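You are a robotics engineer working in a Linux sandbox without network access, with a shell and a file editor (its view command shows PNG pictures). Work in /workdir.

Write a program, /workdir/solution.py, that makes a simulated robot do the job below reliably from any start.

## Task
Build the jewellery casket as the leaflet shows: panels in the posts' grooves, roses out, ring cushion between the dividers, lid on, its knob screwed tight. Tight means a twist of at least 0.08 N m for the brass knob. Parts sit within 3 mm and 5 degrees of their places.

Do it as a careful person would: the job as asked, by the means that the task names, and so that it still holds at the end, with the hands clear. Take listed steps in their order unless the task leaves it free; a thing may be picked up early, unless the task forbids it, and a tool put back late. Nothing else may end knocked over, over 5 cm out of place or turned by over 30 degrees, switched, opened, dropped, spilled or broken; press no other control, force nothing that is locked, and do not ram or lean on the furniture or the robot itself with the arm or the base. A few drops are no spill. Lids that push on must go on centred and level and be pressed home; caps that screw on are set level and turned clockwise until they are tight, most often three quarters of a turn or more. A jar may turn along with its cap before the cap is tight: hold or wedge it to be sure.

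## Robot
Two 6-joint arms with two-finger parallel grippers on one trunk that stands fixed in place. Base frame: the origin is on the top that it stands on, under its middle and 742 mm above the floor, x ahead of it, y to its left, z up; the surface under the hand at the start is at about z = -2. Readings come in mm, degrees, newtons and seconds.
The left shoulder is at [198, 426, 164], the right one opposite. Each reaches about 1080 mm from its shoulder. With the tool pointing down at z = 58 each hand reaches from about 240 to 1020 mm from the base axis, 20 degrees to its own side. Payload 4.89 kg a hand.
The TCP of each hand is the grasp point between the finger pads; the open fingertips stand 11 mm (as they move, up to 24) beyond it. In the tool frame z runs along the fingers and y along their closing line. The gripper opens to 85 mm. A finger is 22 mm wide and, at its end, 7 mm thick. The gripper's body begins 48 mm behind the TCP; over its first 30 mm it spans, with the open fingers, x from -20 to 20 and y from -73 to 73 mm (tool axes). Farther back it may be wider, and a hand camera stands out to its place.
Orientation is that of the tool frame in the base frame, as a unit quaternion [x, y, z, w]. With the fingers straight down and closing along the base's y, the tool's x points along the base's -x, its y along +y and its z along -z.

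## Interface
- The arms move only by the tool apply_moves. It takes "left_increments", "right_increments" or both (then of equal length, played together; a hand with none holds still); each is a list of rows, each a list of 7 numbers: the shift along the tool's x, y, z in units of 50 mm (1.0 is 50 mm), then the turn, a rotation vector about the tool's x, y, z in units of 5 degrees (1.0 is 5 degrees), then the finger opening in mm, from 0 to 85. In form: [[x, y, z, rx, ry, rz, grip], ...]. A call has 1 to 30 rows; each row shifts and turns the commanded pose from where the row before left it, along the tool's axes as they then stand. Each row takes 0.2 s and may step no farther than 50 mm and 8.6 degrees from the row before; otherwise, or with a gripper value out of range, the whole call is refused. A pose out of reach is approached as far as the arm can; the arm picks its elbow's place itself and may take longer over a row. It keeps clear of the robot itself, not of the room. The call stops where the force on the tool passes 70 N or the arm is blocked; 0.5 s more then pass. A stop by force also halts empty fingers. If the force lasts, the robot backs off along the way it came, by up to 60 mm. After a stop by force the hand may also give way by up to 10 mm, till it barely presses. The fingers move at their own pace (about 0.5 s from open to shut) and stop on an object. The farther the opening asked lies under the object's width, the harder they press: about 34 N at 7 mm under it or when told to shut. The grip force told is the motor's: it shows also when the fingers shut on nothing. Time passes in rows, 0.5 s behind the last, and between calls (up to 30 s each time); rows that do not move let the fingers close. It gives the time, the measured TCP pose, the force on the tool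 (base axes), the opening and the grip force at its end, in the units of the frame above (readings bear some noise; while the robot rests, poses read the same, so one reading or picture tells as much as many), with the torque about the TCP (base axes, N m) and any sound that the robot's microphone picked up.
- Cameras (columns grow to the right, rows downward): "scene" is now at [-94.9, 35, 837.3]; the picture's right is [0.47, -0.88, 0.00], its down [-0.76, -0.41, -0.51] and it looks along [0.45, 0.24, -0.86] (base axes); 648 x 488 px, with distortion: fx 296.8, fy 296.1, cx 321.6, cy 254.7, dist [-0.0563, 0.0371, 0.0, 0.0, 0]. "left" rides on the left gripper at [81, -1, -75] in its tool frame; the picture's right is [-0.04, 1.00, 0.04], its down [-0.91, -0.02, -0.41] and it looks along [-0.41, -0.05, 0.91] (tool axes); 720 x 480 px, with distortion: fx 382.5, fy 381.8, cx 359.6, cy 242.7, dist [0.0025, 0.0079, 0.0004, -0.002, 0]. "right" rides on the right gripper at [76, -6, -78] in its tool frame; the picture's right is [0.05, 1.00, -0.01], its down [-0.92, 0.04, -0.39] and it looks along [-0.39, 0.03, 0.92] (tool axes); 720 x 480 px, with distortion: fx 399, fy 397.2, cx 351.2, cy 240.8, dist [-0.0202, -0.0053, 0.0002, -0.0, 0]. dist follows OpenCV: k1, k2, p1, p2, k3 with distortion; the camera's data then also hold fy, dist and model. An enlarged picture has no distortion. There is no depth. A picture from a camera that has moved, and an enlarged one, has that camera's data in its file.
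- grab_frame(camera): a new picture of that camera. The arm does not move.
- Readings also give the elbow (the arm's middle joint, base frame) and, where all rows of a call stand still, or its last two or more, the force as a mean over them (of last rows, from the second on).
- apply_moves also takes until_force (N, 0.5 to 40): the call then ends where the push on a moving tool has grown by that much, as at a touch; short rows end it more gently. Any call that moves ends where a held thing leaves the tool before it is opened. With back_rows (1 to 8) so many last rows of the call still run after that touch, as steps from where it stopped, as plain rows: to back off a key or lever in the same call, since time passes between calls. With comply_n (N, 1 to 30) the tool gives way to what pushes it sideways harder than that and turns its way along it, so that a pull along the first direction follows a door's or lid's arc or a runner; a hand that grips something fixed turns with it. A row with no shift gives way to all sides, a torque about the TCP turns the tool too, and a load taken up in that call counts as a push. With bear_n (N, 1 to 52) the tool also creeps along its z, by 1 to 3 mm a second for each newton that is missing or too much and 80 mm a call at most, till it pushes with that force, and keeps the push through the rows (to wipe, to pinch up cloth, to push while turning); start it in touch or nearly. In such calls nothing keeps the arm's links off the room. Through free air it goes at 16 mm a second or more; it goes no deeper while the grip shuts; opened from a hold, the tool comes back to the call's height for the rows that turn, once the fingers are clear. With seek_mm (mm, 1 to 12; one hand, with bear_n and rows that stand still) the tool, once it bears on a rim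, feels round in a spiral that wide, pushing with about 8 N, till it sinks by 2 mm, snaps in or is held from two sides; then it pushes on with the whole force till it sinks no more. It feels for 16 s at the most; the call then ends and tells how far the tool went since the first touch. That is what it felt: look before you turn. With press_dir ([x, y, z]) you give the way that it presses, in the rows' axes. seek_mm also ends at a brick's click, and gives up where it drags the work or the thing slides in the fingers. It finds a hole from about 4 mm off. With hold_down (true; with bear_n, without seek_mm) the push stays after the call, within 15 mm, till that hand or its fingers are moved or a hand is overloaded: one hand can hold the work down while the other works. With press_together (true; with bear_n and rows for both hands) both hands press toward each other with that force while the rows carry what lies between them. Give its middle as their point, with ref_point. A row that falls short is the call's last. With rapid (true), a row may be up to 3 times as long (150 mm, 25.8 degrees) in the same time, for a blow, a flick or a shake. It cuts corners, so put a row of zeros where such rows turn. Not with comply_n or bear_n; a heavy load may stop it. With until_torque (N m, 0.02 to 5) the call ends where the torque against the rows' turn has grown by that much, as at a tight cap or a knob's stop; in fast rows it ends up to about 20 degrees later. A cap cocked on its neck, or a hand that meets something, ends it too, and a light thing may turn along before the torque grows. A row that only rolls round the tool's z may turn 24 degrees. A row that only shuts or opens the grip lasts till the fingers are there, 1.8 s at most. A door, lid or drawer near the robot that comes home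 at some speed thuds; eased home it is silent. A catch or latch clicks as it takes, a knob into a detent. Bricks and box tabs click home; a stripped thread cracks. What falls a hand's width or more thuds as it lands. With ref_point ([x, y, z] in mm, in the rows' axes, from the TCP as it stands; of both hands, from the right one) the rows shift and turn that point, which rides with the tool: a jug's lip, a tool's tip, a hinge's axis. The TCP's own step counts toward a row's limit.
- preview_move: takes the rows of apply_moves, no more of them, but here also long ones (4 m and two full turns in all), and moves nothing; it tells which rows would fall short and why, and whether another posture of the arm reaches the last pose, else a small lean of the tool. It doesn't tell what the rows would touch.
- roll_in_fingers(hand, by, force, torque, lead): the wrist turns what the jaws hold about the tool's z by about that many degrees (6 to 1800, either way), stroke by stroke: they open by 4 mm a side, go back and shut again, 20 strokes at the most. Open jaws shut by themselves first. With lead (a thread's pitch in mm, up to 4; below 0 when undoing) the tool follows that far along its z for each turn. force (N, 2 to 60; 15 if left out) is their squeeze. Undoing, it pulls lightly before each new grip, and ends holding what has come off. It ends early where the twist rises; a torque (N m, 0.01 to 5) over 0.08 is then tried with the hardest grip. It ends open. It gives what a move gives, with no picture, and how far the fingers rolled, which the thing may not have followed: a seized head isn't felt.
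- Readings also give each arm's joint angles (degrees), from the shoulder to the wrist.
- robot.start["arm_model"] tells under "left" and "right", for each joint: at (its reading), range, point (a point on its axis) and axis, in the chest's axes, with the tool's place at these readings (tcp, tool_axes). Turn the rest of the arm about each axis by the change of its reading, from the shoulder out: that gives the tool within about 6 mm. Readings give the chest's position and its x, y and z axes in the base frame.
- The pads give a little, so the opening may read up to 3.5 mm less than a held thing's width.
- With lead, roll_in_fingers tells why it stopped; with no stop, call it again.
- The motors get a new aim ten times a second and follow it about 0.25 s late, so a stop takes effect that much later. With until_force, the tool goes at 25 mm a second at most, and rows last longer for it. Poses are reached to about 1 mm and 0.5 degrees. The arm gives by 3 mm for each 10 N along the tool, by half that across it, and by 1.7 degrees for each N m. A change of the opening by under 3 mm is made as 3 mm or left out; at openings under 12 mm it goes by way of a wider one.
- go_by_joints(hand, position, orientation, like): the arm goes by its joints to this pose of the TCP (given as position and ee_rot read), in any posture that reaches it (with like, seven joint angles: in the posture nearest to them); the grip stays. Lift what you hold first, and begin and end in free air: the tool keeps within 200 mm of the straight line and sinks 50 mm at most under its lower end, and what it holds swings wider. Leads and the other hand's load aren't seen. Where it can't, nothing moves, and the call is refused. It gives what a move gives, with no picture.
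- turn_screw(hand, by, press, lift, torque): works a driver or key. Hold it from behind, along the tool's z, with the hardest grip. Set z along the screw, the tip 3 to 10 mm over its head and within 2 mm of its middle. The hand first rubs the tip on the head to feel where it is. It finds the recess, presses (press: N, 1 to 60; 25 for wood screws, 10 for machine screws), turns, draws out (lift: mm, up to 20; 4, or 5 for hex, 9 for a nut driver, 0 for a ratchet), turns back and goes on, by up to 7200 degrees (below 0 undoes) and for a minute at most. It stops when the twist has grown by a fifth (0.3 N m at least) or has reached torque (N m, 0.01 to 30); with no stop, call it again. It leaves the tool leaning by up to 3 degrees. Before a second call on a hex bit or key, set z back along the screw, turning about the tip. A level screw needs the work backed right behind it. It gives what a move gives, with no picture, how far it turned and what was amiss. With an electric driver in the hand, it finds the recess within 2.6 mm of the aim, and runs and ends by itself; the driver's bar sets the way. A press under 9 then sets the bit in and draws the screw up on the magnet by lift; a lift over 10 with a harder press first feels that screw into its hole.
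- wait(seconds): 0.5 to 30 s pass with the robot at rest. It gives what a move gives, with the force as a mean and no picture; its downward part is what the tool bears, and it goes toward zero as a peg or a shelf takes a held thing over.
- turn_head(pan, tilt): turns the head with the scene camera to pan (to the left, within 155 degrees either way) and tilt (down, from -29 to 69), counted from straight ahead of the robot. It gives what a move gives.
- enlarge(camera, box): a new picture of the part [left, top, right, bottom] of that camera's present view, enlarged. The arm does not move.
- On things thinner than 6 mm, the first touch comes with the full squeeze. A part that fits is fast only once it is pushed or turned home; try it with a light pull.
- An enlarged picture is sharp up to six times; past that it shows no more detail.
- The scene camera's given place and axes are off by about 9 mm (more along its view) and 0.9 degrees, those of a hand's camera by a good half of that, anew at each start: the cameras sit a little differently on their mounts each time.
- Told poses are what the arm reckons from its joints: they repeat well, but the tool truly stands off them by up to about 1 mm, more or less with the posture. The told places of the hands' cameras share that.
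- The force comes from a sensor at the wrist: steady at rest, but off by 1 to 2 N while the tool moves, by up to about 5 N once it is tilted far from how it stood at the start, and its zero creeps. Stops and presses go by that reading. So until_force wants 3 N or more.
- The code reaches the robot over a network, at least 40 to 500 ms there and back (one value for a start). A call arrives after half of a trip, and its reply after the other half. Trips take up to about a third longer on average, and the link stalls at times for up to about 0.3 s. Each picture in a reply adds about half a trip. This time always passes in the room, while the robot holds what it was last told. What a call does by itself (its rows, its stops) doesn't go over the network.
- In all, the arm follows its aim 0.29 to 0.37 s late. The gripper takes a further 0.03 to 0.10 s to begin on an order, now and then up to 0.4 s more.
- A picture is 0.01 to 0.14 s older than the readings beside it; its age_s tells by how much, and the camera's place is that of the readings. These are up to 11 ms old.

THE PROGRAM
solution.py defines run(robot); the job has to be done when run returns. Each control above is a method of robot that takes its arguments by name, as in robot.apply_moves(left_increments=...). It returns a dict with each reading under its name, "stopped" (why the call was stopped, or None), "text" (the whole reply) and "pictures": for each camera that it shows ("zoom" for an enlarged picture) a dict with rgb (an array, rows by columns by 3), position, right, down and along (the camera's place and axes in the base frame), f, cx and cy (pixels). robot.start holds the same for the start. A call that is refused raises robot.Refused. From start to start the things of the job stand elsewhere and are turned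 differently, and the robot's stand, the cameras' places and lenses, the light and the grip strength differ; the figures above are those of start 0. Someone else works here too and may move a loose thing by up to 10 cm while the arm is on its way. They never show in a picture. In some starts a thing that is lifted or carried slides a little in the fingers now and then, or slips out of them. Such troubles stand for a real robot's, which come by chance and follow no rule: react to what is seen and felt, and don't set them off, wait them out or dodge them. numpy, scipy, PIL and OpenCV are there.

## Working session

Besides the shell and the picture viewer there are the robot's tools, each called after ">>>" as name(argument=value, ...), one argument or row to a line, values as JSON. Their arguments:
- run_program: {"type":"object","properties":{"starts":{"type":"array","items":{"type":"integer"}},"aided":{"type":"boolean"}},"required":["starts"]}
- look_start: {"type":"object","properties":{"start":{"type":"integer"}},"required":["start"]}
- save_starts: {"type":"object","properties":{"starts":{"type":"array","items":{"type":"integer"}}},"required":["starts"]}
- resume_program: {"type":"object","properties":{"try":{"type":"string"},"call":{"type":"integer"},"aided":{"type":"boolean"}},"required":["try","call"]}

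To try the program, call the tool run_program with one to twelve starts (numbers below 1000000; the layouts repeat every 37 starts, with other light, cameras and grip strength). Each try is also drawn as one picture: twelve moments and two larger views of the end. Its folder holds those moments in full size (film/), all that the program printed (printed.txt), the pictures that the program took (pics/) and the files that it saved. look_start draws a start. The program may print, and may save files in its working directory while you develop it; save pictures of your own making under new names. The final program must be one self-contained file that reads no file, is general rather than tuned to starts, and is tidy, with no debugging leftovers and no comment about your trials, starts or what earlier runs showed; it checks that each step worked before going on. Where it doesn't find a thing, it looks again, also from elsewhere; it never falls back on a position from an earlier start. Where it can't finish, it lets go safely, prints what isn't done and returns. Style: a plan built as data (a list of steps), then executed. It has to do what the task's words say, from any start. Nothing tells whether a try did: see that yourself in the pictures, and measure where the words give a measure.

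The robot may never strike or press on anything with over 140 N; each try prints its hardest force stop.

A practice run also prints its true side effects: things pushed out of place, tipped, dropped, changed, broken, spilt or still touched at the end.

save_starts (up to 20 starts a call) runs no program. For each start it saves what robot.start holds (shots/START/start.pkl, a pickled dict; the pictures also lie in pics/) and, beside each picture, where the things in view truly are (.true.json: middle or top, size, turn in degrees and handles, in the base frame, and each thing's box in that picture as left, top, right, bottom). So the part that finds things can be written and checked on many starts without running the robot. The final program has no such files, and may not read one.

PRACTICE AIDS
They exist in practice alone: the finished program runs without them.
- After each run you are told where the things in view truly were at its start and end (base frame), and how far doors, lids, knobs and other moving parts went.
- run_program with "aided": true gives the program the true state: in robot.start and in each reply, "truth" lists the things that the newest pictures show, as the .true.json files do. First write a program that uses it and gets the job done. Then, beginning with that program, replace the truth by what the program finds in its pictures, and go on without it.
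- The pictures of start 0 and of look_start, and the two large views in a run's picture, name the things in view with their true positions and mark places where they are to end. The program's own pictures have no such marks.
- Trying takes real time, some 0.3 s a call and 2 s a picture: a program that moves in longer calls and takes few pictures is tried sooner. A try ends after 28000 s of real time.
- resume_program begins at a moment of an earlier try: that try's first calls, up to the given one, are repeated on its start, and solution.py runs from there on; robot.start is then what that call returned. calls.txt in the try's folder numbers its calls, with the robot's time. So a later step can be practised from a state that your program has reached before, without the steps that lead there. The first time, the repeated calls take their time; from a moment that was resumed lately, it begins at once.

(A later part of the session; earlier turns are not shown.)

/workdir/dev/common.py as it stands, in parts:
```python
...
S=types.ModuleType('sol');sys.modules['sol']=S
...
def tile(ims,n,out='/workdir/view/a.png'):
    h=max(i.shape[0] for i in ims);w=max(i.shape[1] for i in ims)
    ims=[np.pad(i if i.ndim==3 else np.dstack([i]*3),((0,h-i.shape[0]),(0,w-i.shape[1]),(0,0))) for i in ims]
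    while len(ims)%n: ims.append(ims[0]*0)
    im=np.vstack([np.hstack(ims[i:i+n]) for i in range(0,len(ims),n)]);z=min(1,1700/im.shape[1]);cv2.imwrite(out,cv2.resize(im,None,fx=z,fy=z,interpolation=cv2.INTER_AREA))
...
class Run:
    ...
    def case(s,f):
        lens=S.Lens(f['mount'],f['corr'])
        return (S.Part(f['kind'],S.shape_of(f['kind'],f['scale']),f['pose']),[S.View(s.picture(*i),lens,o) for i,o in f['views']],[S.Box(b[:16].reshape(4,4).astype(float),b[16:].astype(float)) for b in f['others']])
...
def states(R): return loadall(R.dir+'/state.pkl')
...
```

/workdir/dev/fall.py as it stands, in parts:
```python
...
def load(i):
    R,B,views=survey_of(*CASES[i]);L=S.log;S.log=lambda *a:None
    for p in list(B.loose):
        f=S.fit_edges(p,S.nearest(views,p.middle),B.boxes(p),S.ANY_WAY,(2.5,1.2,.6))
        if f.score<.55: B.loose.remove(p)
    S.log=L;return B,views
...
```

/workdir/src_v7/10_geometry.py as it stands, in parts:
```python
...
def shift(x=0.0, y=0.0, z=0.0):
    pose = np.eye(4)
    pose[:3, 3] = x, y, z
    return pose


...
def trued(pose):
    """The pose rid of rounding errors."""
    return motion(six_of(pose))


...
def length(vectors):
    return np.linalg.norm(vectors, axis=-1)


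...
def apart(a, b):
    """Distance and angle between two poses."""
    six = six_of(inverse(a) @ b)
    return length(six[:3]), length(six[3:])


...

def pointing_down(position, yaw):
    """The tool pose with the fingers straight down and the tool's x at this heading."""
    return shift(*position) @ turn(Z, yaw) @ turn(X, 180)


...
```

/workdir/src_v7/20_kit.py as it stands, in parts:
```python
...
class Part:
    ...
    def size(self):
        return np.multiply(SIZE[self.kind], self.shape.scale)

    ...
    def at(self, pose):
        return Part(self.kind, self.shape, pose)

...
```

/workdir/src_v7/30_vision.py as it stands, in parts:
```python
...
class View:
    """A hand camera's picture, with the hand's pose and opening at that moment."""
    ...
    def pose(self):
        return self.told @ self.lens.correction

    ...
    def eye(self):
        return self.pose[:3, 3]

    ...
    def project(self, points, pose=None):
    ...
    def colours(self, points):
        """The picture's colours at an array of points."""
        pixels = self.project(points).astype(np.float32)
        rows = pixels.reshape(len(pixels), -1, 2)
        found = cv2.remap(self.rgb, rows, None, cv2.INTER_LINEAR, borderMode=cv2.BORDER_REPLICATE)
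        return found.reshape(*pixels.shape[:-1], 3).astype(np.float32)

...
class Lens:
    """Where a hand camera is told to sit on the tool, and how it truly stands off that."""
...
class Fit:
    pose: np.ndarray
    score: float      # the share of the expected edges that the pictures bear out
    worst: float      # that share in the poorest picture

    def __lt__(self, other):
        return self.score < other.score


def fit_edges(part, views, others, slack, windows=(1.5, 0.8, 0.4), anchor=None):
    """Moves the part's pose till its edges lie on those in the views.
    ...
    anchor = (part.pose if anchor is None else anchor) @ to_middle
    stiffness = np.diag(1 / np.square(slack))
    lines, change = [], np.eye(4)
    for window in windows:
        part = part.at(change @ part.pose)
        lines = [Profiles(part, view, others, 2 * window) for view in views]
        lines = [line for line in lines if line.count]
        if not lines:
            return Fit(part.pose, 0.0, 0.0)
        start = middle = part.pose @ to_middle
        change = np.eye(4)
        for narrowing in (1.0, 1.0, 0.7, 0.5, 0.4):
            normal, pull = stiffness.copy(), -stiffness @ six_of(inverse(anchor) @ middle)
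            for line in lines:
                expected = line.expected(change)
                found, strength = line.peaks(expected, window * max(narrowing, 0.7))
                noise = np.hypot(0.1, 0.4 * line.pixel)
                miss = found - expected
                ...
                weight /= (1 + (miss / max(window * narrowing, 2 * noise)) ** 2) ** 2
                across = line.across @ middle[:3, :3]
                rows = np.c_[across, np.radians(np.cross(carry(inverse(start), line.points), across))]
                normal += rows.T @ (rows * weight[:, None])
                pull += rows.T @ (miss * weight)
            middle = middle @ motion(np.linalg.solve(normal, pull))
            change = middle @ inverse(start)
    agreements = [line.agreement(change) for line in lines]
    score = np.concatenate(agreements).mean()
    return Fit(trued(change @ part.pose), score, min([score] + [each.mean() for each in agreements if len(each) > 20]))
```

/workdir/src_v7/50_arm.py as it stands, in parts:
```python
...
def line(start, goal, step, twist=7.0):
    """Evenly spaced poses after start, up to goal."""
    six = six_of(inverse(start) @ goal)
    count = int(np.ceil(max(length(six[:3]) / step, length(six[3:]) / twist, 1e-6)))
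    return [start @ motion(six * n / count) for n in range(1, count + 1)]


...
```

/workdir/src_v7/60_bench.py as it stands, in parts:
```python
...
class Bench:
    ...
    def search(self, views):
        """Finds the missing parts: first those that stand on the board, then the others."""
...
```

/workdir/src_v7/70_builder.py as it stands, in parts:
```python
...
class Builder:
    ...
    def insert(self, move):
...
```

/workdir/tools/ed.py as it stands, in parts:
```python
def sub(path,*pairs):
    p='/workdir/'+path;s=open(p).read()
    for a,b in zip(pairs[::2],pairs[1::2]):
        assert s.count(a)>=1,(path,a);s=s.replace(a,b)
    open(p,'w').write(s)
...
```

```bash
cd /workdir && ls runs/027_start211 runs/027_start211/film; ls runs/027_start211/pics | tail -8; tail -32 runs/027_start219/calls.txt | cut -c1-260; cat dev/common.py | head -60
```

```text
runs/027_start211:
calls.txt
film
film.png
pics
printed.txt
solution.py

runs/027_start211/film:
00_0s.png
01_41s.png
02_92s.png
03_178s.png
04_281s.png
05_392s.png
06_605s.png
07_831s.png
08_1024s.png
09_1197s.png
10_1473s.png
11_1662s.png
990_left.json
990_left.png
993_left.json
993_left.png
996_left.json
996_left.png
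999_left.json
999_left.png
908 1378.1 s grab_frame
909 1378.5 s enlarge
910 1379.0 s preview_move
911 1383.5 s apply_moves
912 1388.1 s apply_moves
913 1406.5 s roll_in_fingers
914 1410.2 s apply_moves
915 1428.5 s roll_in_fingers
916 1432.2 s apply_moves
917 1450.3 s roll_in_fingers
918 1453.9 s apply_moves
919 1472.0 s roll_in_fingers
920 1475.6 s apply_moves
921 1493.7 s roll_in_fingers
922 1497.3 s apply_moves
923 1515.4 s roll_in_fingers
924 1519.1 s apply_moves
925 1544.7 s roll_in_fingers
926 1546.9 s apply_moves
927 1548.2 s apply_moves
928 1549.8 s apply_moves
929 1552.2 s apply_moves
930 1552.5 s preview_move
931 1554.8 s apply_moves
932 1555.0 s grab_frame
933 1555.4 s enlarge
934 1556.0 s preview_move
935 1558.6 s apply_moves
936 1558.8 s grab_frame
937 1559.2 s enlarge
938 1559.7 s preview_move
939 1562.8 s apply_moves
import sys,glob,pickle,types,json,time
sys.path.insert(0,'/workdir/dev')
import numpy as np,cv2
np.set_printoptions(suppress=True,precision=2,linewidth=170)
S=types.ModuleType('sol');sys.modules['sol']=S
for f in sorted(glob.glob('/workdir/src/[0-9]*.py')): exec(compile(open(f).read(),f,'exec'),S.__dict__)
def draw(view,parts,others=(),crop=None,zoom=1,fing=False,gamma=.8):
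    im=(255*(view.rgb[:,:,::-1]/255.)**gamma).astype(np.uint8)
    o=np.zeros(2)
    if crop is not None:
        px=view.project(np.vstack([p.hull().corners() for p in parts]));c=(px.min(0)+px.max(0))/2;h=max((px.max(0)-px.min(0)).max()/2*1.25,20)
        zoom=crop/(2*h);o=c-h;im=cv2.warpAffine(im,np.array([[zoom,0,-o[0]*zoom],[0,zoom,-o[1]*zoom]]),(crop,crop),flags=cv2.INTER_CUBIC)
    else: im=cv2.warpAffine(im,np.array([[zoom,0,0],[0,zoom,0.]]),(int(720*zoom),int(480*zoom)),flags=cv2.INTER_CUBIC)
    for p in parts:
        oth=list(others)+[b for q in parts if q is not p for b in q.boxes()]
        pts=S.outline(p,view,oth)[0]
        for q in (view.project(pts)-o)*zoom: cv2.circle(im,tuple(np.round(q*16).astype(int).tolist()),8,(0,255,0),-1,cv2.LINE_AA,4)
    if fing:
        for b in view.fingers(): cv2.polylines(im,[cv2.convexHull(np.round((view.project(b.corners())-o)*zoom).astype(np.int32))],True,(0,255,255),1)
    return im
def tile(ims,n,out='/workdir/view/a.png'):
    h=max(i.shape[0] for i in ims);w=max(i.shape[1] for i in ims)
    ims=[np.pad(i if i.ndim==3 else np.dstack([i]*3),((0,h-i.shape[0]),(0,w-i.shape[1]),(0,0))) for i in ims]
    while len(ims)%n: ims.append(ims[0]*0)
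    im=np.vstack([np.hstack(ims[i:i+n]) for i in range(0,len(ims),n)]);z=min(1,1700/im.shape[1]);cv2.imwrite(out,cv2.resize(im,None,fx=z,fy=z,interpolation=cv2.INTER_AREA))
NAMES={'corner post':'post','long rose panel':'long panel','short rose panel':'short panel','divider':'divider','ring cushion':'cushion','casket lid':'lid','brass knob':'knob','casket plinth':'plinth'}
def loadall(path):
    out=[];f=open(path,'rb')
    while True:
        try: out.append(pickle.load(f))
        except EOFError: return out
class Run:
    def __init__(s,name):
        s.dir='/workdir/runs/'+name;s.rec={r[0]:r for r in loadall(s.dir+'/rec.pkl')}
        s.files=dict(zip([n for n,r in s.rec.items() if r[1] in('grab_frame','enlarge') and isinstance(r[3],dict)][::-1],sorted(glob.glob(s.dir+'/pics/*.png'),key=lambda f:-int(f.split('/')[-1].split('_')[0]))))
        try: s.fits=loadall(s.dir+'/fits.pkl')
        except FileNotFoundError: s.fits=[]
    def picture(s,n,cam):
        p=dict(s.rec[n][3]['pictures'][cam]);p['rgb']=cv2.imread(s.files[n])[:,:,::-1].copy();return p
    def case(s,f):
        lens=S.Lens(f['mount'],f['corr'])
        return (S.Part(f['kind'],S.shape_of(f['kind'],f['scale']),f['pose']),[S.View(s.picture(*i),lens,o) for i,o in f['views']],[S.Box(b[:16].reshape(4,4).astype(float),b[16:].astype(float)) for b in f['others']])
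S.log=print;S.P=lambda T:'(%.1f %.1f %.1f yaw %.1f tilt %.1f)' % (*T[:3, 3], S.heading(T[:3, 0]), S.angle_between(T[:3, 2], S.Z))
def states(R): return loadall(R.dir+'/state.pkl')
def bench_of(st):
    B=S.Bench(st['board'],st['scale']);B.plinth.pose=st['plinth'];B.loose=[B.part(k,p) for k,p in st['loose']]
    for seat,p in zip(B.seats,st['seats']): seat.part=None if p is None else B.part(seat.kind,p)
    return B
def survey_of(name,which=-1):
    """bench and views of a survey"""
    R=Run(name);sts=states(R);sv=[s for s in sts if s.get('views')]
    if sv: st=sv[which];ids=st['views']
    else:
        ends=[int(l[1:].split()[0]) for l in open(R.dir+'/log.txt') if '] survey [' in l];n=ends[which]
        st=next(s for s in sts if s['n']>=n);ids=[((k,'left'),0.) for k in sorted(R.files) if k<=n][-15:]
    lens=S.Lens(*st['arm'][:2])
    return R,bench_of(st),[S.View(R.picture(*i),lens,o) for i,o in ids]
```

View /workdir/runs/027_start211/film.png

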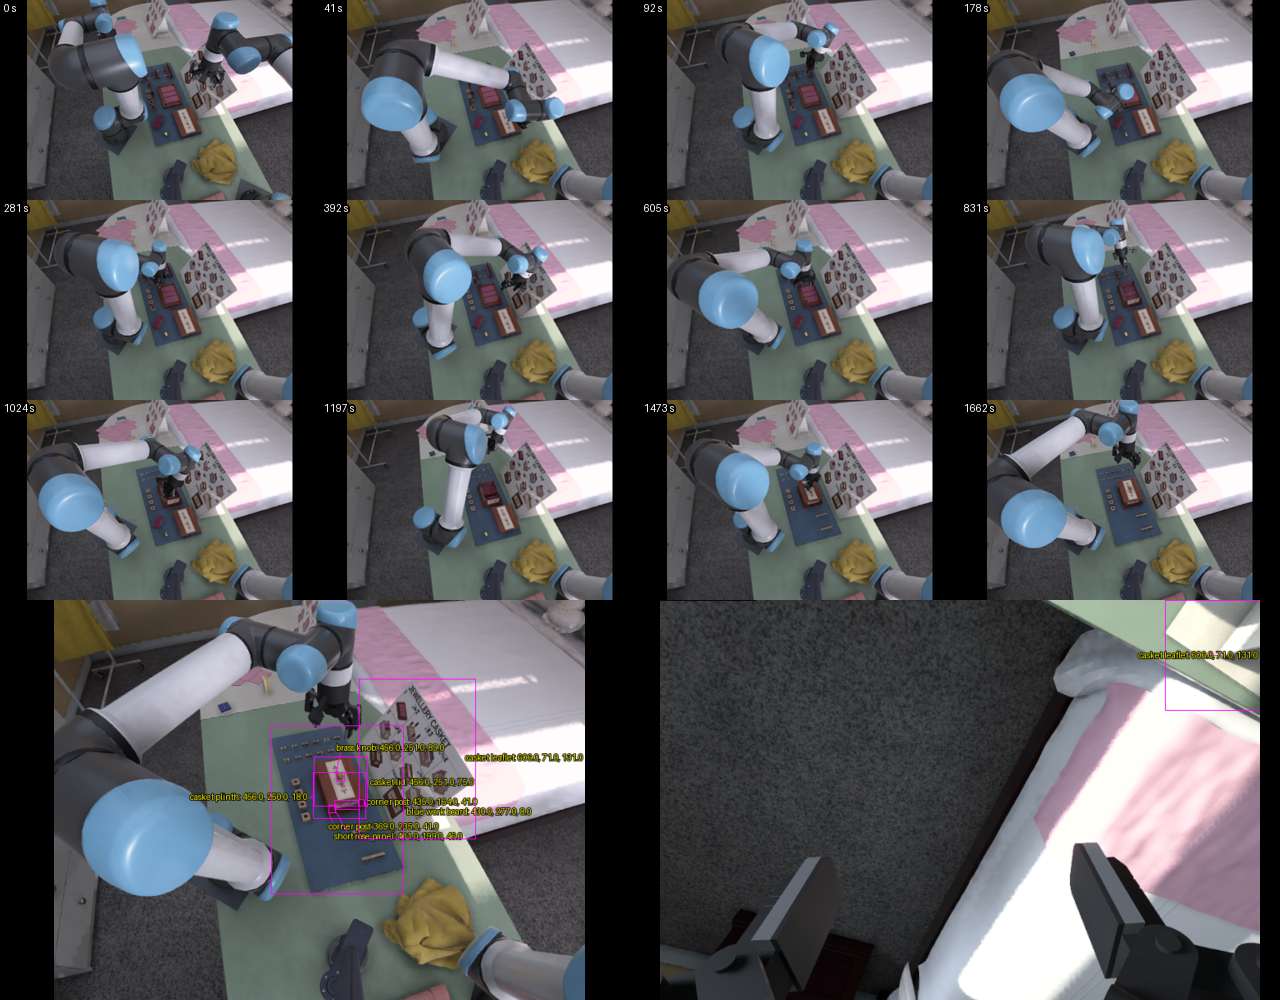

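```bash
cd /workdir && cat runs/027_start211/pics/990_left.json | head -30; cat > dev/inside.py <<'EOF'
"""inside.py RUN start:x,y,z ... : last two views of the open casket"""
from common import *
run=sys.argv[1];ims=[]
for a in sys.argv[2:]:
    n,c=a.split(':');c=np.array(list(map(float,c.split(','))))
    fs=sorted(glob.glob(f'/workdir/runs/{run}_start{n}/pics/*_left.png'),key=lambda f:-int(f.split('/')[-1].split('_')[0]));got=[]
    for f in fs:
        p=json.load(open(f[:-3]+'json'));p['rgb']=cv2.imread(f)[:,:,::-1].copy()
        for k in ('position','right','along'): p.setdefault(k,p.get(k))
        v=S.View(p,S.Lens(np.eye(4),np.eye(4)),85)
        q=c+(0,0,42);px=v.project(q)
        if np.abs(px-v.size/2).max()>45 or S.length(v.eye-q)>330: continue
        col=v.colours((q+np.random.RandomState(0).uniform(-10,10,(30,3))*(1,1,0))).mean(0)
        if col[0]>1.7*col[1] and col[2]>col[1]:
            im=(255*(p['rgb'][:,:,::-1]/255.)**.7).astype(np.uint8)[30:450,130:590].copy();cv2.putText(im,n+' '+f.split('/')[-1][:-9],(5,25),0,.8,(0,255,255),2);got.append(im)
        if len(got)==2: break
    ims+=got
tile(ims,4)
EOF
cd dev && python inside.py 027 209:432,292,12 210:445,252,10 211:456,250,18 212:425,269,13 213:400,238,12 214:399,283,13 && cp ../view/a.png ../view/b.png && python inside.py 027 215:441,299,12 216:417,292,11 217:394,291,14 218:464,325,13 219:438,242,20 220:445,244,19
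```

```text
{"position": [200.8, 188.5, 285.6], "right": [0.7322, 0.6808, 0.0229], "down": [0.681, -0.7324, -0.0005], "along": [0.0163, 0.016, -0.9998], "f": 431.3, "cx": 381.6, "cy": 247.7, "fy": 430.7, "dist": [-0.0301, -0.0092, 0.0007, 0.0003, 0], "model": "radial", "age_s": 0.04}
```

View /workdir/view/b.png

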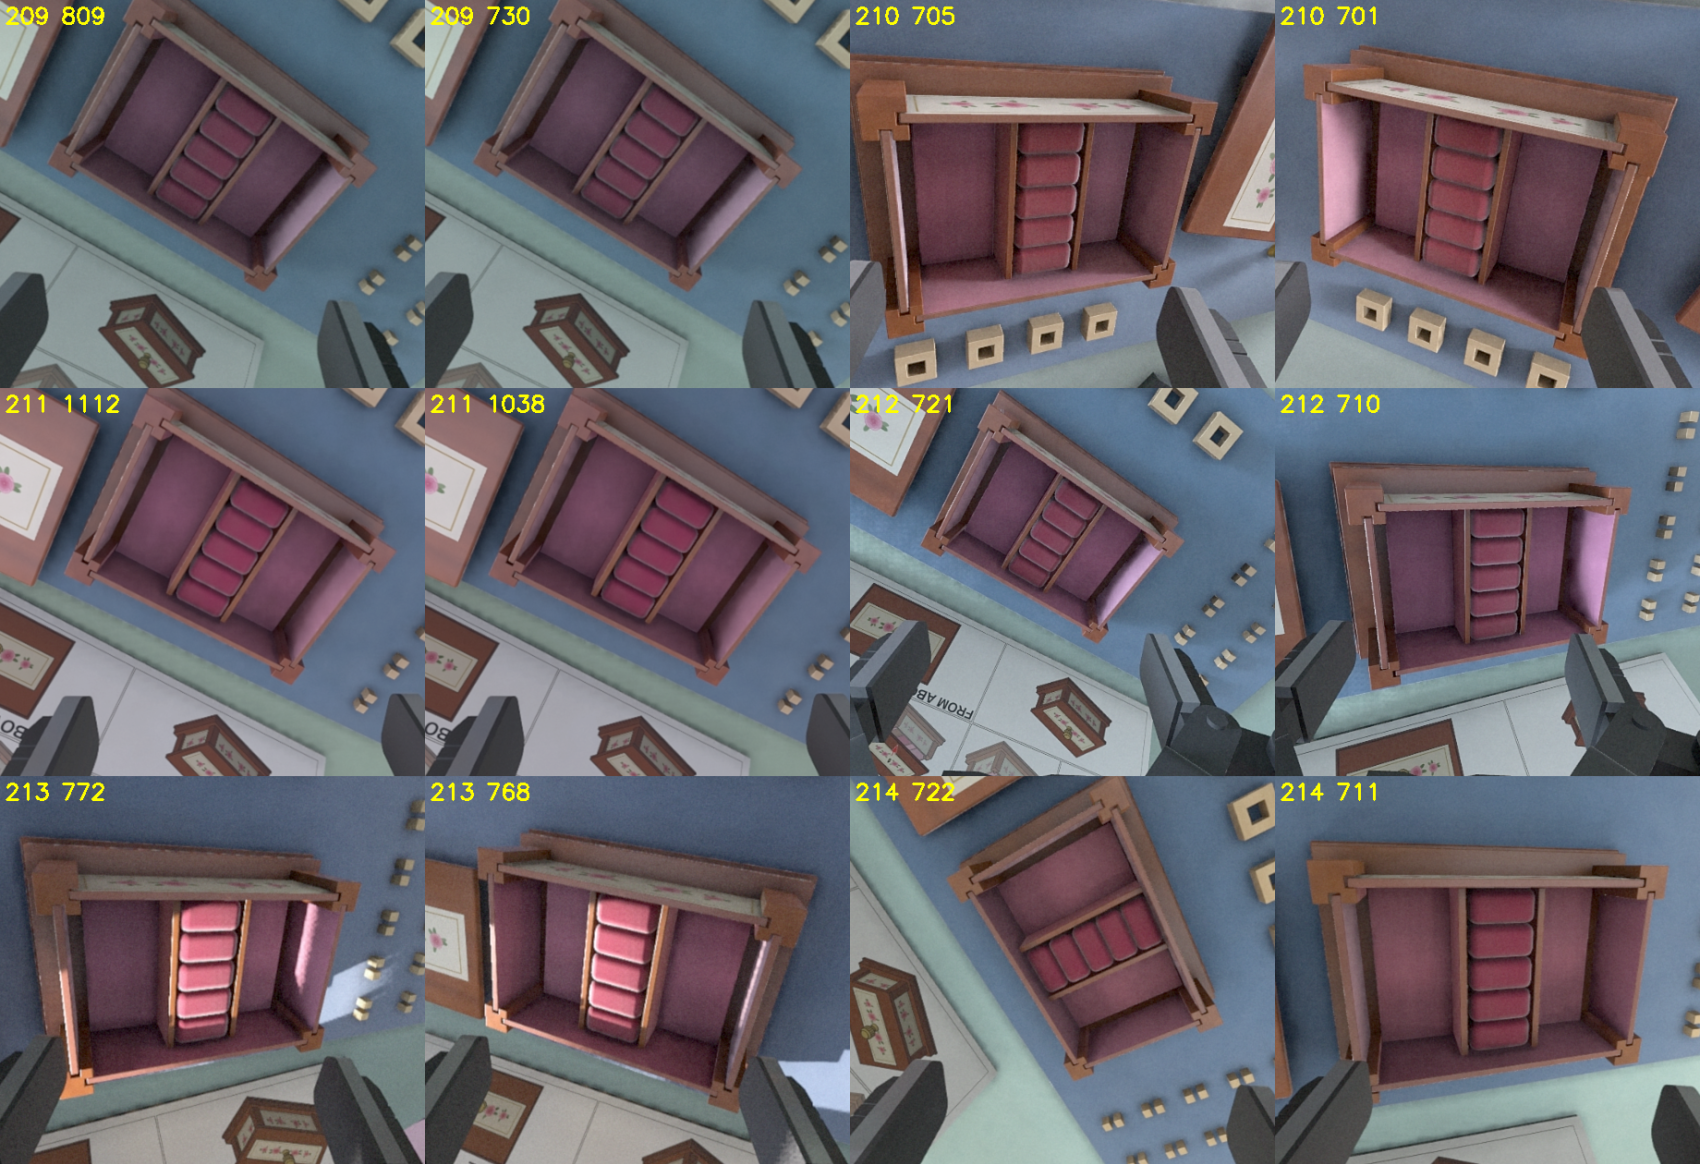

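View /workdir/view/a.png

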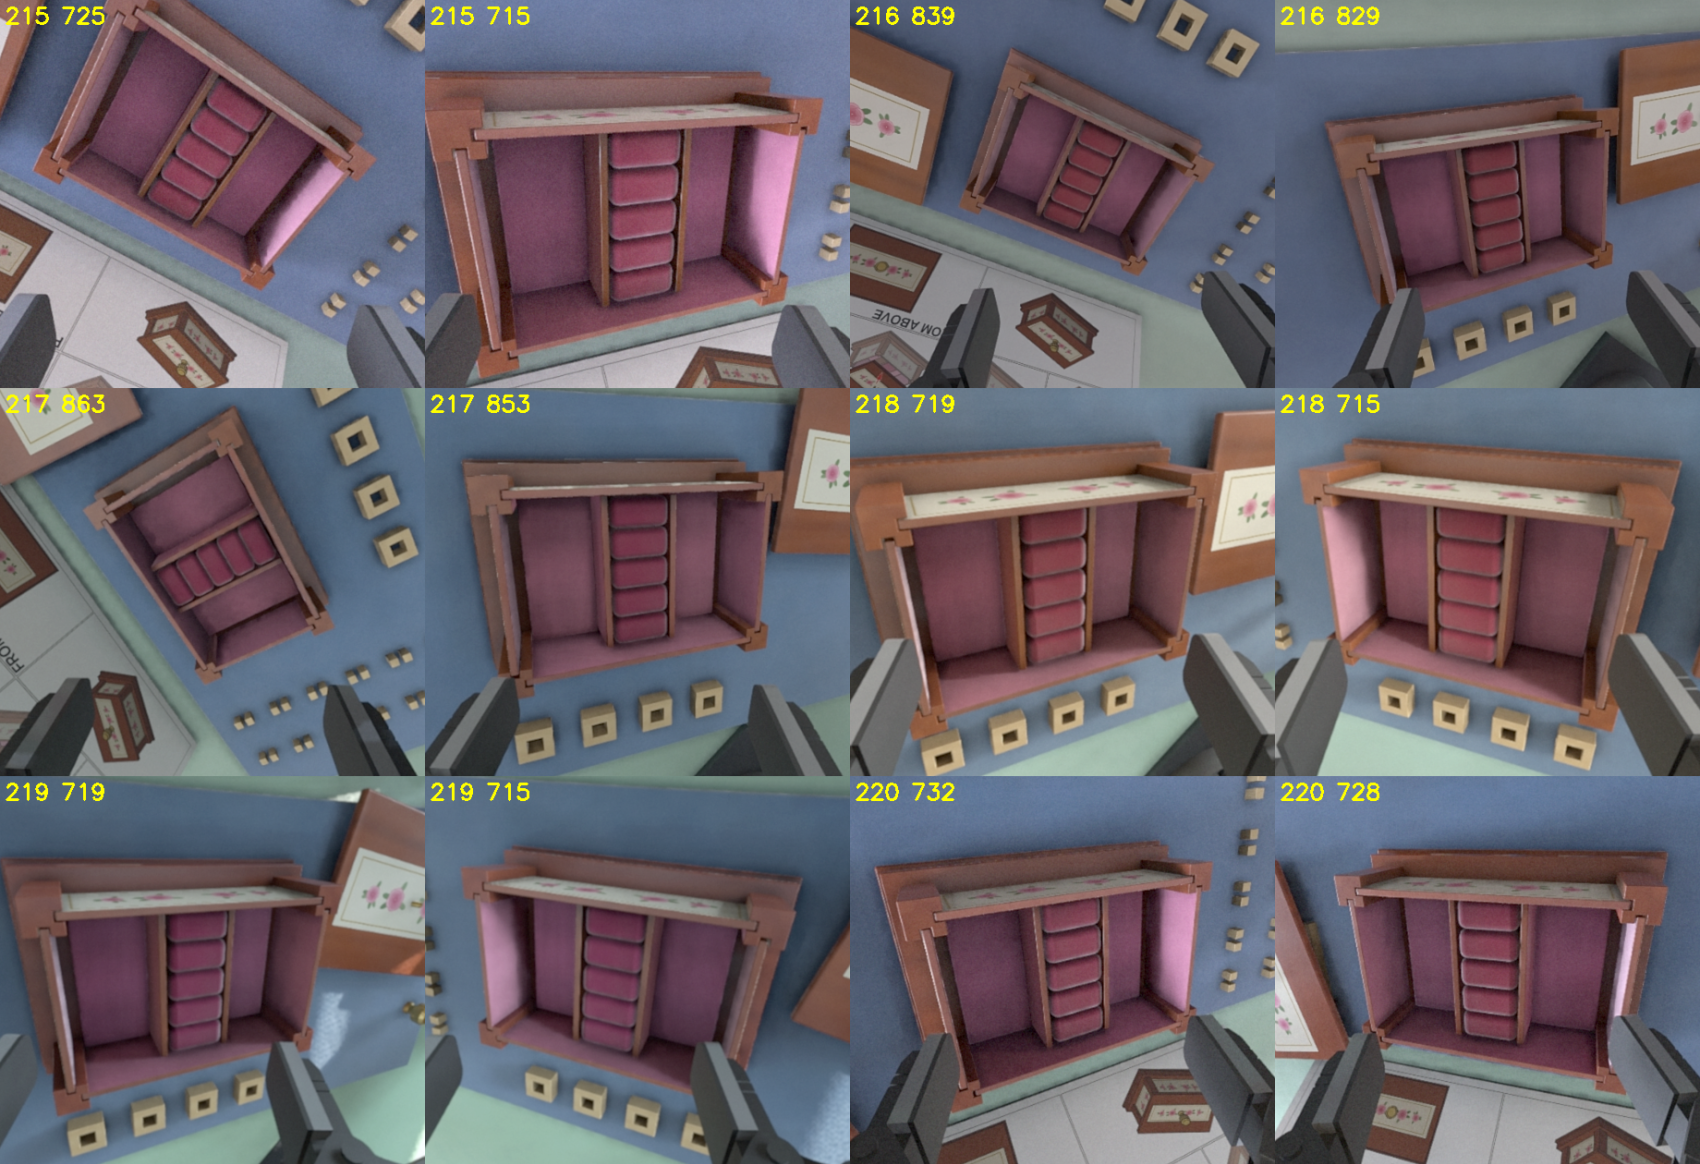

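```bash
cd /workdir && python - <<'EOF'
import glob,re
rows=[]
for f in sorted(glob.glob('runs/*/log.txt')):
    kind=None;scale=None;res={}
    for l in open(f):
        if 'calibration' in l:
            m=re.search(r'\) ([\d.]+) \[',l); scale=m and float(m.group(1))
        m=re.search(r'(MOVE|ASIDE|HAND OVER) ([a-z ]+) \(',l)
        if m: kind=m.group(2)+('' if m.group(1)=='MOVE' else '*')
        if 'TROUBLE' in l: kind='after'
        m=re.search(r'gripped ([-\d.]+)',l)
        if m: res.setdefault(kind,[]).append(float(m.group(1)))
    if 'lid' in res and scale: rows.append((scale,f[5:17],res['lid'],res.get('divider'),res.get('after')))
for r in sorted(rows): print(*r)
EOF
grep -n "" runs/027_start211/calls.txt | sed -n '960,1135p' | awk '{printf "%s:%s %s; ", $1,$2,substr($4,1,5)}' | sed 's/[0-9]*://' | cut -c1-3800
```

```text
0.931 019_start193 [4.4] [3.7, 3.7] None
0.932 019_start186 [4.3] [3.6, 3.6] None
0.932 019_start196 [4.3] [3.5, 3.5] [6.6, 12.9]
0.933 018_start11/ [4.0] [3.6, 3.6] None
0.936 017_start12/ [4.4] [3.7, 3.7] None
0.936 026_start203 [4.5] [3.5, 3.5] None
0.937 013_start12/ [4.4] [3.7, 3.7] None
0.937 026_start197 [4.3] [3.6, 3.6] None
0.938 013_start18/ [4.6] [3.4, 3.4] None
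0.938 013_start21/ [4.4] [3.6, 3.6, 3.6] None
0.938 017_start21/ [4.4] [3.6, 3.6, 3.6] None
0.938 018_start21/ [4.4] [3.6, 3.6] None
0.938 018_start26/ [4.4] [3.6, 3.6] None
0.938 019_start190 [4.3] [3.5, 3.5] None
0.939 019_start189 [4.4] [3.6, 3.6] [8.8, 16.8, 0.0, 3.6]
0.944 018_start7/l [4.4] [3.7, 3.7] [25.2]
0.944 019_start188 [4.3] [3.5, 3.5] None
0.946 026_start206 [4.4] [3.6, 3.6] None
0.947 019_start187 [4.6] [3.4, 3.4] [0.0]
0.947 019_start192 [4.4] [3.6, 3.6, 3.6] [0.0]
0.948 013_start19/ [4.4] [3.6, 3.6] None
0.948 026_start198 [4.3] [3.6, 3.6] [14.5]
0.949 018_start20/ [4.5] [3.6, 3.6] None
0.952 026_start204 [4.3] [3.5, 3.5] None
0.952 026_start205 [4.3] [3.6, 3.6, 3.6] [0.0, 13.9]
0.955 018_start29/ [4.5] [3.6, 3.6] None
0.956 017_start29/ [4.5] [3.6, 3.6] None
0.965 026_start208 [4.5] [3.6, 3.6, 3.6] [8.7, 0.0]
0.973 026_start202 [4.5] [4.0, 4.0] [4.0]
0.978 018_start17/ [4.3] [4.1, 4.1] [4.1, 13.9]
0.98 017_start33/ [4.4] [4.1, 4.1] None
0.981 019_start194 [4.3] [4.0, 4.0] [0.0, 15.1, 14.8, 14.4]
0.982 019_start195 [4.4] [4.0, 4.0] [4.0]
0.983 017_start15/ [4.5] [3.9, 3.9] None
0.983 018_start10/ [4.5] [4.0, 4.0] [4.0]
0.983 019_start191 [4.6] [4.2, 4.2] None
0.984 026_start207 [4.4] [3.9, 3.9] None
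0.985 013_start15/ [4.5] [3.9, 3.9, 3.9] None
0.985 018_start32/ [4.3] [4.1, 4.1] [14.0]
0.985 026_start200 [4.4] [4.1, 4.1] None
0.986 018_start31/ [4.4] [4.0, 4.0, 4.0] [4.0]
0.987 013_start22/ [4.3] [4.0, 4.0] None
0.988 017_start31/ [4.4] [4.0, 4.0, 4.0, 4.0] None
0.991 017_start30/ [4.5] [4.0, 4.0] None
0.992 026_start199 [4.4] [4.1, 4.1] None
0.993 013_start16/ [4.3] [4.0, 4.0] None
0.993 026_start201 [4.4] [4.0, 4.0] None
0.994 018_start35/ [4.3] [4.0, 4.0, 4.0] [7.6, 0.0]
0.996 019_start185 [4.3] [4.1, 4.1] None
0.998 017_start34/ [4.5] [4.0, 4.0] None
1.001 013_start36/ [4.3] [4.0, 4.0] None
960:1262.5 previ; 961:961:1264.5 apply; 962:962:1264.6 grab_; 963:963:1264.8 previ; 964:964:1266.7 apply; 965:965:1266.8 grab_; 966:966:1267.0 previ; 967:967:1269.0 apply; 968:968:1269.1 grab_; 969:969:1269.3 previ; 970:970:1271.2 apply; 971:971:1271.3 grab_; 972:972:1275.2 previ; 973:973:1275.4 previ; 974:974:1275.5 previ; 975:975:1275.7 previ; 976:976:1275.8 previ; 977:977:1275.9 previ; 978:978:1276.2 previ; 979:979:1276.3 previ; 980:980:1276.5 previ; 981:981:1279.4 apply; 982:982:1279.5 grab_; 983:983:1279.8 previ; 984:984:1281.7 apply; 985:985:1281.8 grab_; 986:986:1282.2 previ; 987:987:1286.8 apply; 988:988:1286.9 grab_; 989:989:1287.0 enlar; 990:990:1287.3 previ; 991:991:1291.2 apply; 992:992:1291.3 grab_; 993:993:1291.4 enlar; 994:994:1293.2 apply; 995:995:1294.7 apply; 996:996:1298.0 apply; 997:997:1299.5 apply; 998:998:1301.0 apply; 999:999:1303.4 apply; 1000:1000:1303.5 previ; 1001:1001:1305.0 apply; 1002:1002:1305.2 previ; 1003:1003:1308.1 apply; 1004:1004:1308.2 grab_; 1005:1005:1308.4 previ; 1006:1006:1310.6 apply; 1007:1007:1310.7 grab_; 1008:1008:1310.9 previ; 1009:1009:1313.0 apply; 1010:1010:1313.1 grab_; 1011:1011:1313.3 previ; 1012:1012:1315.7 apply; 1013:1013:1315.8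 grab_; 1014:1014:1316.0 previ; 1015:1015:1318.1 apply; 1016:1016:1318.2 grab_; 1017:1017:1318.5 previ; 1018:1018:1320.6 apply; 1019:1019:1320.7 grab_; 1020:1020:1320.9 previ; 1021:1021:1323.4 apply; 1022:1022:1323.5 grab_; 1023:1023:1323.8 previ; 1024:1024:1325.9 apply; 1025:1025:1326.0 grab_; 1026:1026:1326.2 previ; 1027:1027:1328.3 apply; 1028:1028:1328.4 grab_; 1029:1029:1328.7 previ; 1030:1030:1331.0 apply; 1031:1031:1331.1 grab_; 1032:1032:1331.3 previ; 1033:1033:1333.2 apply; 1034:1034:1333.3 grab_; 1035:1035:1333.6 previ; 1036:1036:1335.5 apply; 1037:1037:1335.6 grab_; 1038:1038:1335.8 previ; 1039:1039:1337.8 apply; 1040:1040:1337.8 grab_; 1041:1041:1338.1 previ; 1042:1042:1340.1 apply; 1043:1043:1340.2 grab_; 1044:1044:1340.4 previ; 1045:1045:1342.5 apply; 1046:1046:1342.6 grab_; 1047:1047:1348.3 previ; 1048:1048:1348.5 previ; 1049:1049:1348.6 previ; 1050:1050:1348.8 previ; 1051:1051:1349.1 previ; 1052:1052:1349.2 previ; 1053:1053:1349.4 previ; 1054:1054:1352.9 apply; 1055:1055:1353.0 grab_; 1056:1056:1353.3 previ; 1057:1057:1355.2 apply; 1058:1058:1355.3 grab_; 1059:1059:1355.8 previ; 1060:1060:1360.3 apply; 1061:1061:1360.4 grab_; 1062:1062:1360.6 enlar; 1063:1063:1360.8 previ; 1064:1064:1364.8 apply; 1065:1065:1364.8 grab_; 1066:1066:1365.0 enlar; 1067:1067:1366.9 apply; 1068:1068:1368.5 apply; 1069:1069:1371.8 apply; 1070:1070:1373.3 apply; 1071:1071:1376.2 apply; 1072:1072:1376.4 previ; 1073:1073:1380.8 apply; 1074:1074:1380.9 grab_; 1075:1075:1382.5 apply; 1076:1076:1384.0 apply; 1077:1077:1387.5 apply; 1078:1078:1389.7 apply; 1079:1079:1391.2 apply; 1080:1080:1393.5 apply; 1081:1081:1393.7 previ; 1082:1082:1395.8 apply; 1083:1083:1395.9 grab_; 1084:1084:1396.1 enlar; 1085:1085:1396.3 previ; 1086:1086:1398.8 apply; 1087:1087:1398.9 grab_; 1088:1088:1399.1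 enlar; 1089:1089:1399.4 previ; 1090:1090:1399.5 previ; 1091:1091:1399.7 previ; 1092:1092:1399.8 previ; 1093:1093:1399.9 previ; 1094:1094:1400.1 previ; 1095:1095:1401.7 previ; 1096:1096:1401.8 previ; 1097:1097:1402.0 previ; 1098:1098:1404.1 apply; 1099:1099:1404.2 grab_; 1100:1100:1404.4 previ; 1101:1101:1406.4 apply; 1102:1102:1406.5 grab_; 1103:1103:1406.8 previ; 1104:1104:1410.3 apply; 1105:1105:1410.5 grab_; 1106:1106:1410.6 enlar; 1107:1107:1410.8 previ; 1108:1108:1414.8 apply; 1109:1109:1414.9 grab_; 1110:1110:1415.0 enlar; 1111:1111:1417.0 apply; 1112:1112:1418.5 apply; 1113:1113:1420.0 apply; 1114:1114:1423.3 apply; 1115:1115:1425.0 apply; 1116:1116:1428.0 apply; 1117:1117:1428.2 previ; 1118:1118:1434.9 apply; 1119:1119:1438.0 apply; 1120:1120:1439.5 apply; 1121:1121:1445.7 app
```

```bash
cd /workdir/dev && python - <<'EOF'
from common import *
fs=sorted(glob.glob('/workdir/runs/027_start211/pics/*_zoom.png'),key=lambda f:int(f.split('/')[-1].split('_')[0]))
ims=[]
for f in fs[-22:-6]:
    im=cv2.imread(f);cv2.putText(im,f.split('/')[-1],(5,35),0,1.2,(0,255,255),2);ims.append(im)
tile(ims,4)
EOF
```

```text
(no output)
```

View /workdir/view/a.png

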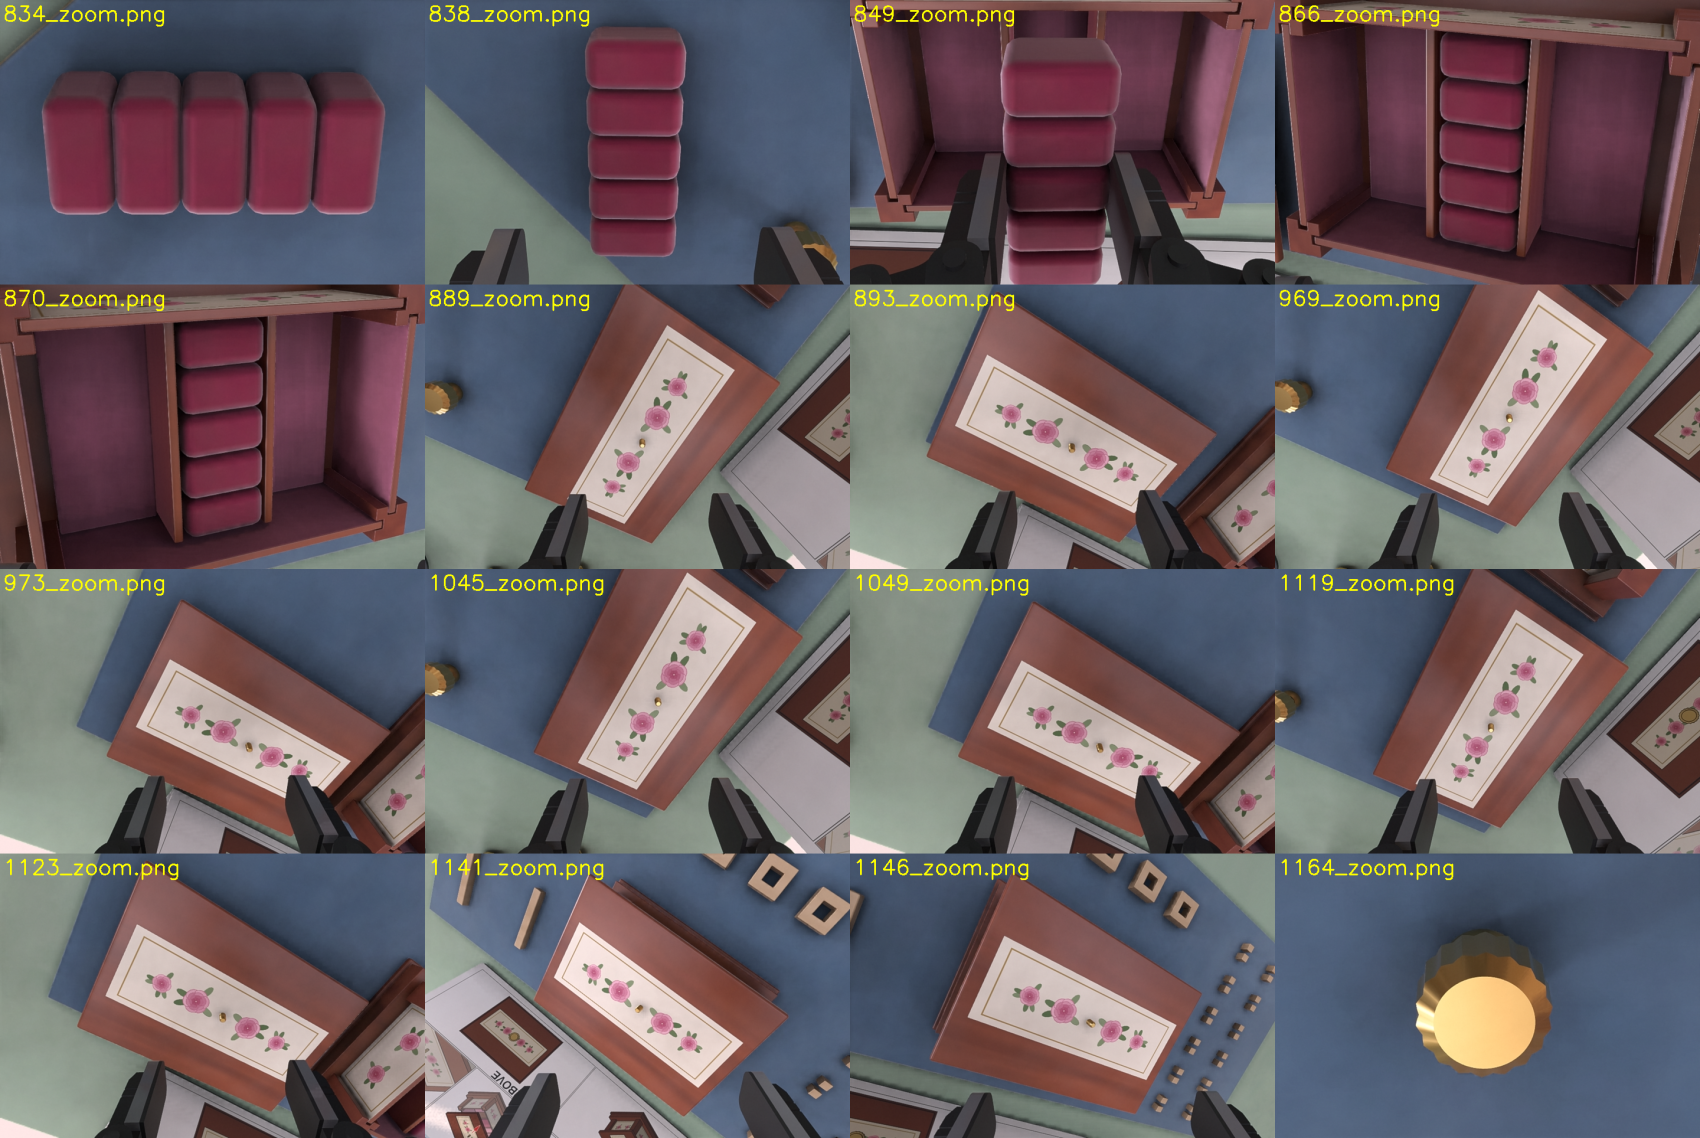

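```bash
cd /workdir && cat > /tmp/e2.py <<'EOF'
import sys; sys.path.insert(0,'/workdir/tools')
from ed import *
sub('src/30_vision.py',
'''    worst: float      # that share in the poorest picture
''',
'''    worst: float      # that share in the poorest picture
    ends: float       # that share among the edges that tell where the part lies along its length
''',
'''            return Fit(part.pose, 0.0, 0.0)
''',
'''            return Fit(part.pose, 0.0, 0.0, 0.0)
''',
'''    score = np.concatenate(agreements).mean()
    return Fit(trued(change @ part.pose), score, min([score] + [each.mean() for each in agreements if len(each) > 20]))
''',
'''    score = np.concatenate(agreements).mean()
    worst = min([score] + [each.mean() for each in agreements if len(each) > 20])
    telling = np.concatenate([line.across @ part.pose[:3, part.size.argmax()] for line in lines]) ** 2
    ends = (telling @ np.concatenate(agreements) + score) / (telling.sum() + 1)
    return Fit(trued(change @ part.pose), score, worst, ends)
''')
EOF
python /tmp/e2.py && cat > dev/ends.py <<'EOF'
from common import *
from multiprocessing import Pool
S.log=lambda *a:None
def one(name):
    out=[]
    try: R=Run(name)
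    except Exception as e: return out
    sts=[s for s in states(R) if s.get('views')]
    for f in R.fits:
        t=f['tag']
        if t not in('survey.update','pick.measure') or (t=='pick.measure' and len(f['views'])<2): continue
        part,views,others=R.case(f)
        fit=S.fit_edges(part,views,others,f['slack'],*f['a'],**f['k'])
        if fit.score<.45: continue
        row=[name,f['n'],t,f['kind'],part.tilt,fit.score,fit.ends]
        ax=np.eye(3)[part.size.argmax()];sh=[]
        for d in (-20,-10,7,12,30):
            g=S.fit_edges(part.at(fit.pose@S.shift(*ax*d)),views,others,f['slack'],*f['a'],**f['k'])
            if S.apart(g.pose,fit.pose)[0]>2: sh.append((g.score,g.ends,d))
        out.append(row+[sh])
    return out
if __name__=='__main__':
    cv2.setNumThreads(1)
    names=[d.split('/')[-1] for r in('018','019','026') for d in sorted(glob.glob(f'/workdir/runs/{r}_start*'))]
    with Pool(6) as p: rows=sum(p.map(one,names),[])
    pickle.dump(rows,open('/tmp/ends.pkl','wb'))
    for t in('survey.update','pick.measure'):
        for k in S.HANDLING:
            r=[x for x in rows if x[2]==t and x[3]==k]
            if not r: continue
            e=np.array([x[6] for x in r]);b=np.array([s for x in r for s in x[7]]);b=b[b[:,0]>(.55 if t[0]=='s' else .1)]
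            print(t,k,len(r),'true',np.sort(e)[:4],np.percentile(e,[10,50]),'shifted passing',len(b),np.percentile(b[:,1],[50,90,97,100]) if len(b) else '')
EOF
nproc; cd dev && OMP_NUM_THREADS=1 OPENBLAS_NUM_THREADS=1 timeout 560 python ends.py
```

```text
2
survey.update post 39 true [0.73 0.74 0.74 0.75] [0.75 0.84] shifted passing 6 [0.25 0.3  0.3  0.31]
survey.update long panel 39 true [0.33 0.67 0.7  0.71] [0.72 0.8 ] shifted passing 144 [0.19 0.28 0.32 0.4 ]
survey.update short panel 48 true [0.64 0.66 0.67 0.67] [0.69 0.79] shifted passing 169 [0.22 0.37 0.4  0.46]
survey.update divider 62 true [0.61 0.64 0.68 0.68] [0.69 0.77] shifted passing 174 [0.17 0.28 0.32 0.53]
survey.update cushion 43 true [0.61 0.61 0.63 0.65] [0.67 0.74] shifted passing 5 [0.48 0.52 0.53 0.53]
survey.update lid 45 true [0.83 0.84 0.85 0.86] [0.86 0.89] shifted passing 201 [0.31 0.45 0.57 0.6 ]
survey.update knob 64 true [0.62 0.63 0.63 0.65] [0.67 0.78] shifted passing 5 [0.52 0.54 0.55 0.55]
pick.measure post 162 true [0.19 0.29 0.33 0.36] [0.55 0.82] shifted passing 810 [0.14 0.24 0.3  0.66]
pick.measure long panel 74 true [0.62 0.62 0.64 0.69] [0.74 0.85] shifted passing 306 [0.15 0.29 0.38 0.49]
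pick.measure short panel 76 true [0.69 0.75 0.76 0.76] [0.84 0.92] shifted passing 371 [0.18 0.34 0.38 0.48]
pick.measure divider 82 true [0.16 0.55 0.58 0.67] [0.8  0.89] shifted passing 403 [0.18 0.31 0.38 0.5 ]
pick.measure cushion 40 true [0.71 0.73 0.78 0.79] [0.81 0.89] shifted passing 188 [0.35 0.9  0.96 0.97]
pick.measure lid 35 true [0.64 0.67 0.74 0.76] [0.77 0.87] shifted passing 175 [0.27 0.43 0.51 0.59]
pick.measure knob 58 true [0.51 0.56 0.57 0.58] [0.61 0.71] shifted passing 265 [0.19 0.34 0.41 0.52]
```

```bash
cd /workdir/dev && python - <<'EOF'
from common import *
rows=pickle.load(open('/tmp/ends.pkl','rb'))
for x in rows:
    if x[3] not in('post','knob') and x[6]<.6: print(x[:4],np.round(x[4:7],2))
for t in('survey.update','pick.measure'):
    for k in S.HANDLING:
        r=[x for x in rows if x[2]==t and x[3]==k]
        e=np.array([x[6]/x[5] for x in r]);b=np.array([s for x in r for s in x[7]]);b=b[b[:,0]>(.55 if t[0]=='s' else .1)]
        print(t,k,len(r),'true',np.sort(e)[:4],'score',np.sort([x[5] for x in r])[:3],'shifted',len(b),np.percentile(b[:,1]/b[:,0],[50,90,97,100]),np.percentile(b[:,0],[50,100]))
EOF
```

```text
['018_start17', 627, 'pick.measure', 'divider'] [0.   0.7  0.58]
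['018_start17', 675, 'pick.measure', 'divider'] [0.   0.71 0.55]
['018_start28', 717, 'pick.measure', 'divider'] [0.54 0.69 0.16]
['019_start194', 441, 'survey.update', 'long panel'] [0.19 0.56 0.33]
survey.update post 39 true [0.99 1.02 1.02 1.03] score [0.7  0.7  0.71] shifted 6 [0.45 0.52 0.54 0.55] [0.57 0.59]
survey.update long panel 39 true [0.59 0.86 0.88 0.89] score [0.56 0.66 0.74] shifted 144 [0.29 0.44 0.53 0.65] [0.66 0.76]
survey.update short panel 48 true [0.8  0.83 0.84 0.86] score [0.7  0.71 0.72] shifted 169 [0.35 0.52 0.59 0.63] [0.65 0.76]
survey.update divider 62 true [0.81 0.85 0.86 0.87] score [0.61 0.64 0.66] shifted 174 [0.28 0.44 0.51 0.65] [0.61 0.81]
survey.update cushion 43 true [0.97 0.97 0.99 1.01] score [0.59 0.61 0.61] shifted 5 [0.86 0.92 0.92 0.92] [0.55 0.58]
survey.update lid 45 true [0.95 0.95 0.95 0.96] score [0.83 0.86 0.86] shifted 201 [0.45 0.62 0.73 0.77] [0.67 0.8 ]
survey.update knob 64 true [1.04 1.04 1.05 1.06] score [0.5  0.54 0.57] shifted 5 [0.88 0.92 0.92 0.92] [0.57 0.6 ]
pick.measure post 162 true [0.28 0.46 0.47 0.49] score [0.62 0.67 0.72] shifted 810 [0.31 0.5  0.64 0.87] [0.47 0.79]
pick.measure long panel 74 true [0.71 0.74 0.79 0.85] score [0.52 0.57 0.62] shifted 306 [0.22 0.42 0.5  0.69] [0.73 0.86]
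pick.measure short panel 76 true [0.8  0.86 0.91 0.91] score [0.57 0.57 0.6 ] shifted 371 [0.27 0.46 0.52 0.7 ] [0.71 0.85]
pick.measure divider 82 true [0.23 0.77 0.8  0.83] score [0.55 0.6  0.62] shifted 403 [0.27 0.5  0.63 0.93] [0.69 0.87]
pick.measure cushion 40 true [0.98 1.02 1.04 1.07] score [0.63 0.63 0.64] shifted 188 [0.68 1.45 1.6  1.78] [0.52 0.7 ]
pick.measure lid 35 true [0.76 0.79 0.84 0.88] score [0.81 0.83 0.84] shifted 175 [0.38 0.56 0.65 0.73] [0.7  0.82]
pick.measure knob 58 true [0.91 0.95 0.96 0.98] score [0.46 0.55 0.57] shifted 265 [0.82 1.35 1.5  1.86] [0.25 0.52]
```

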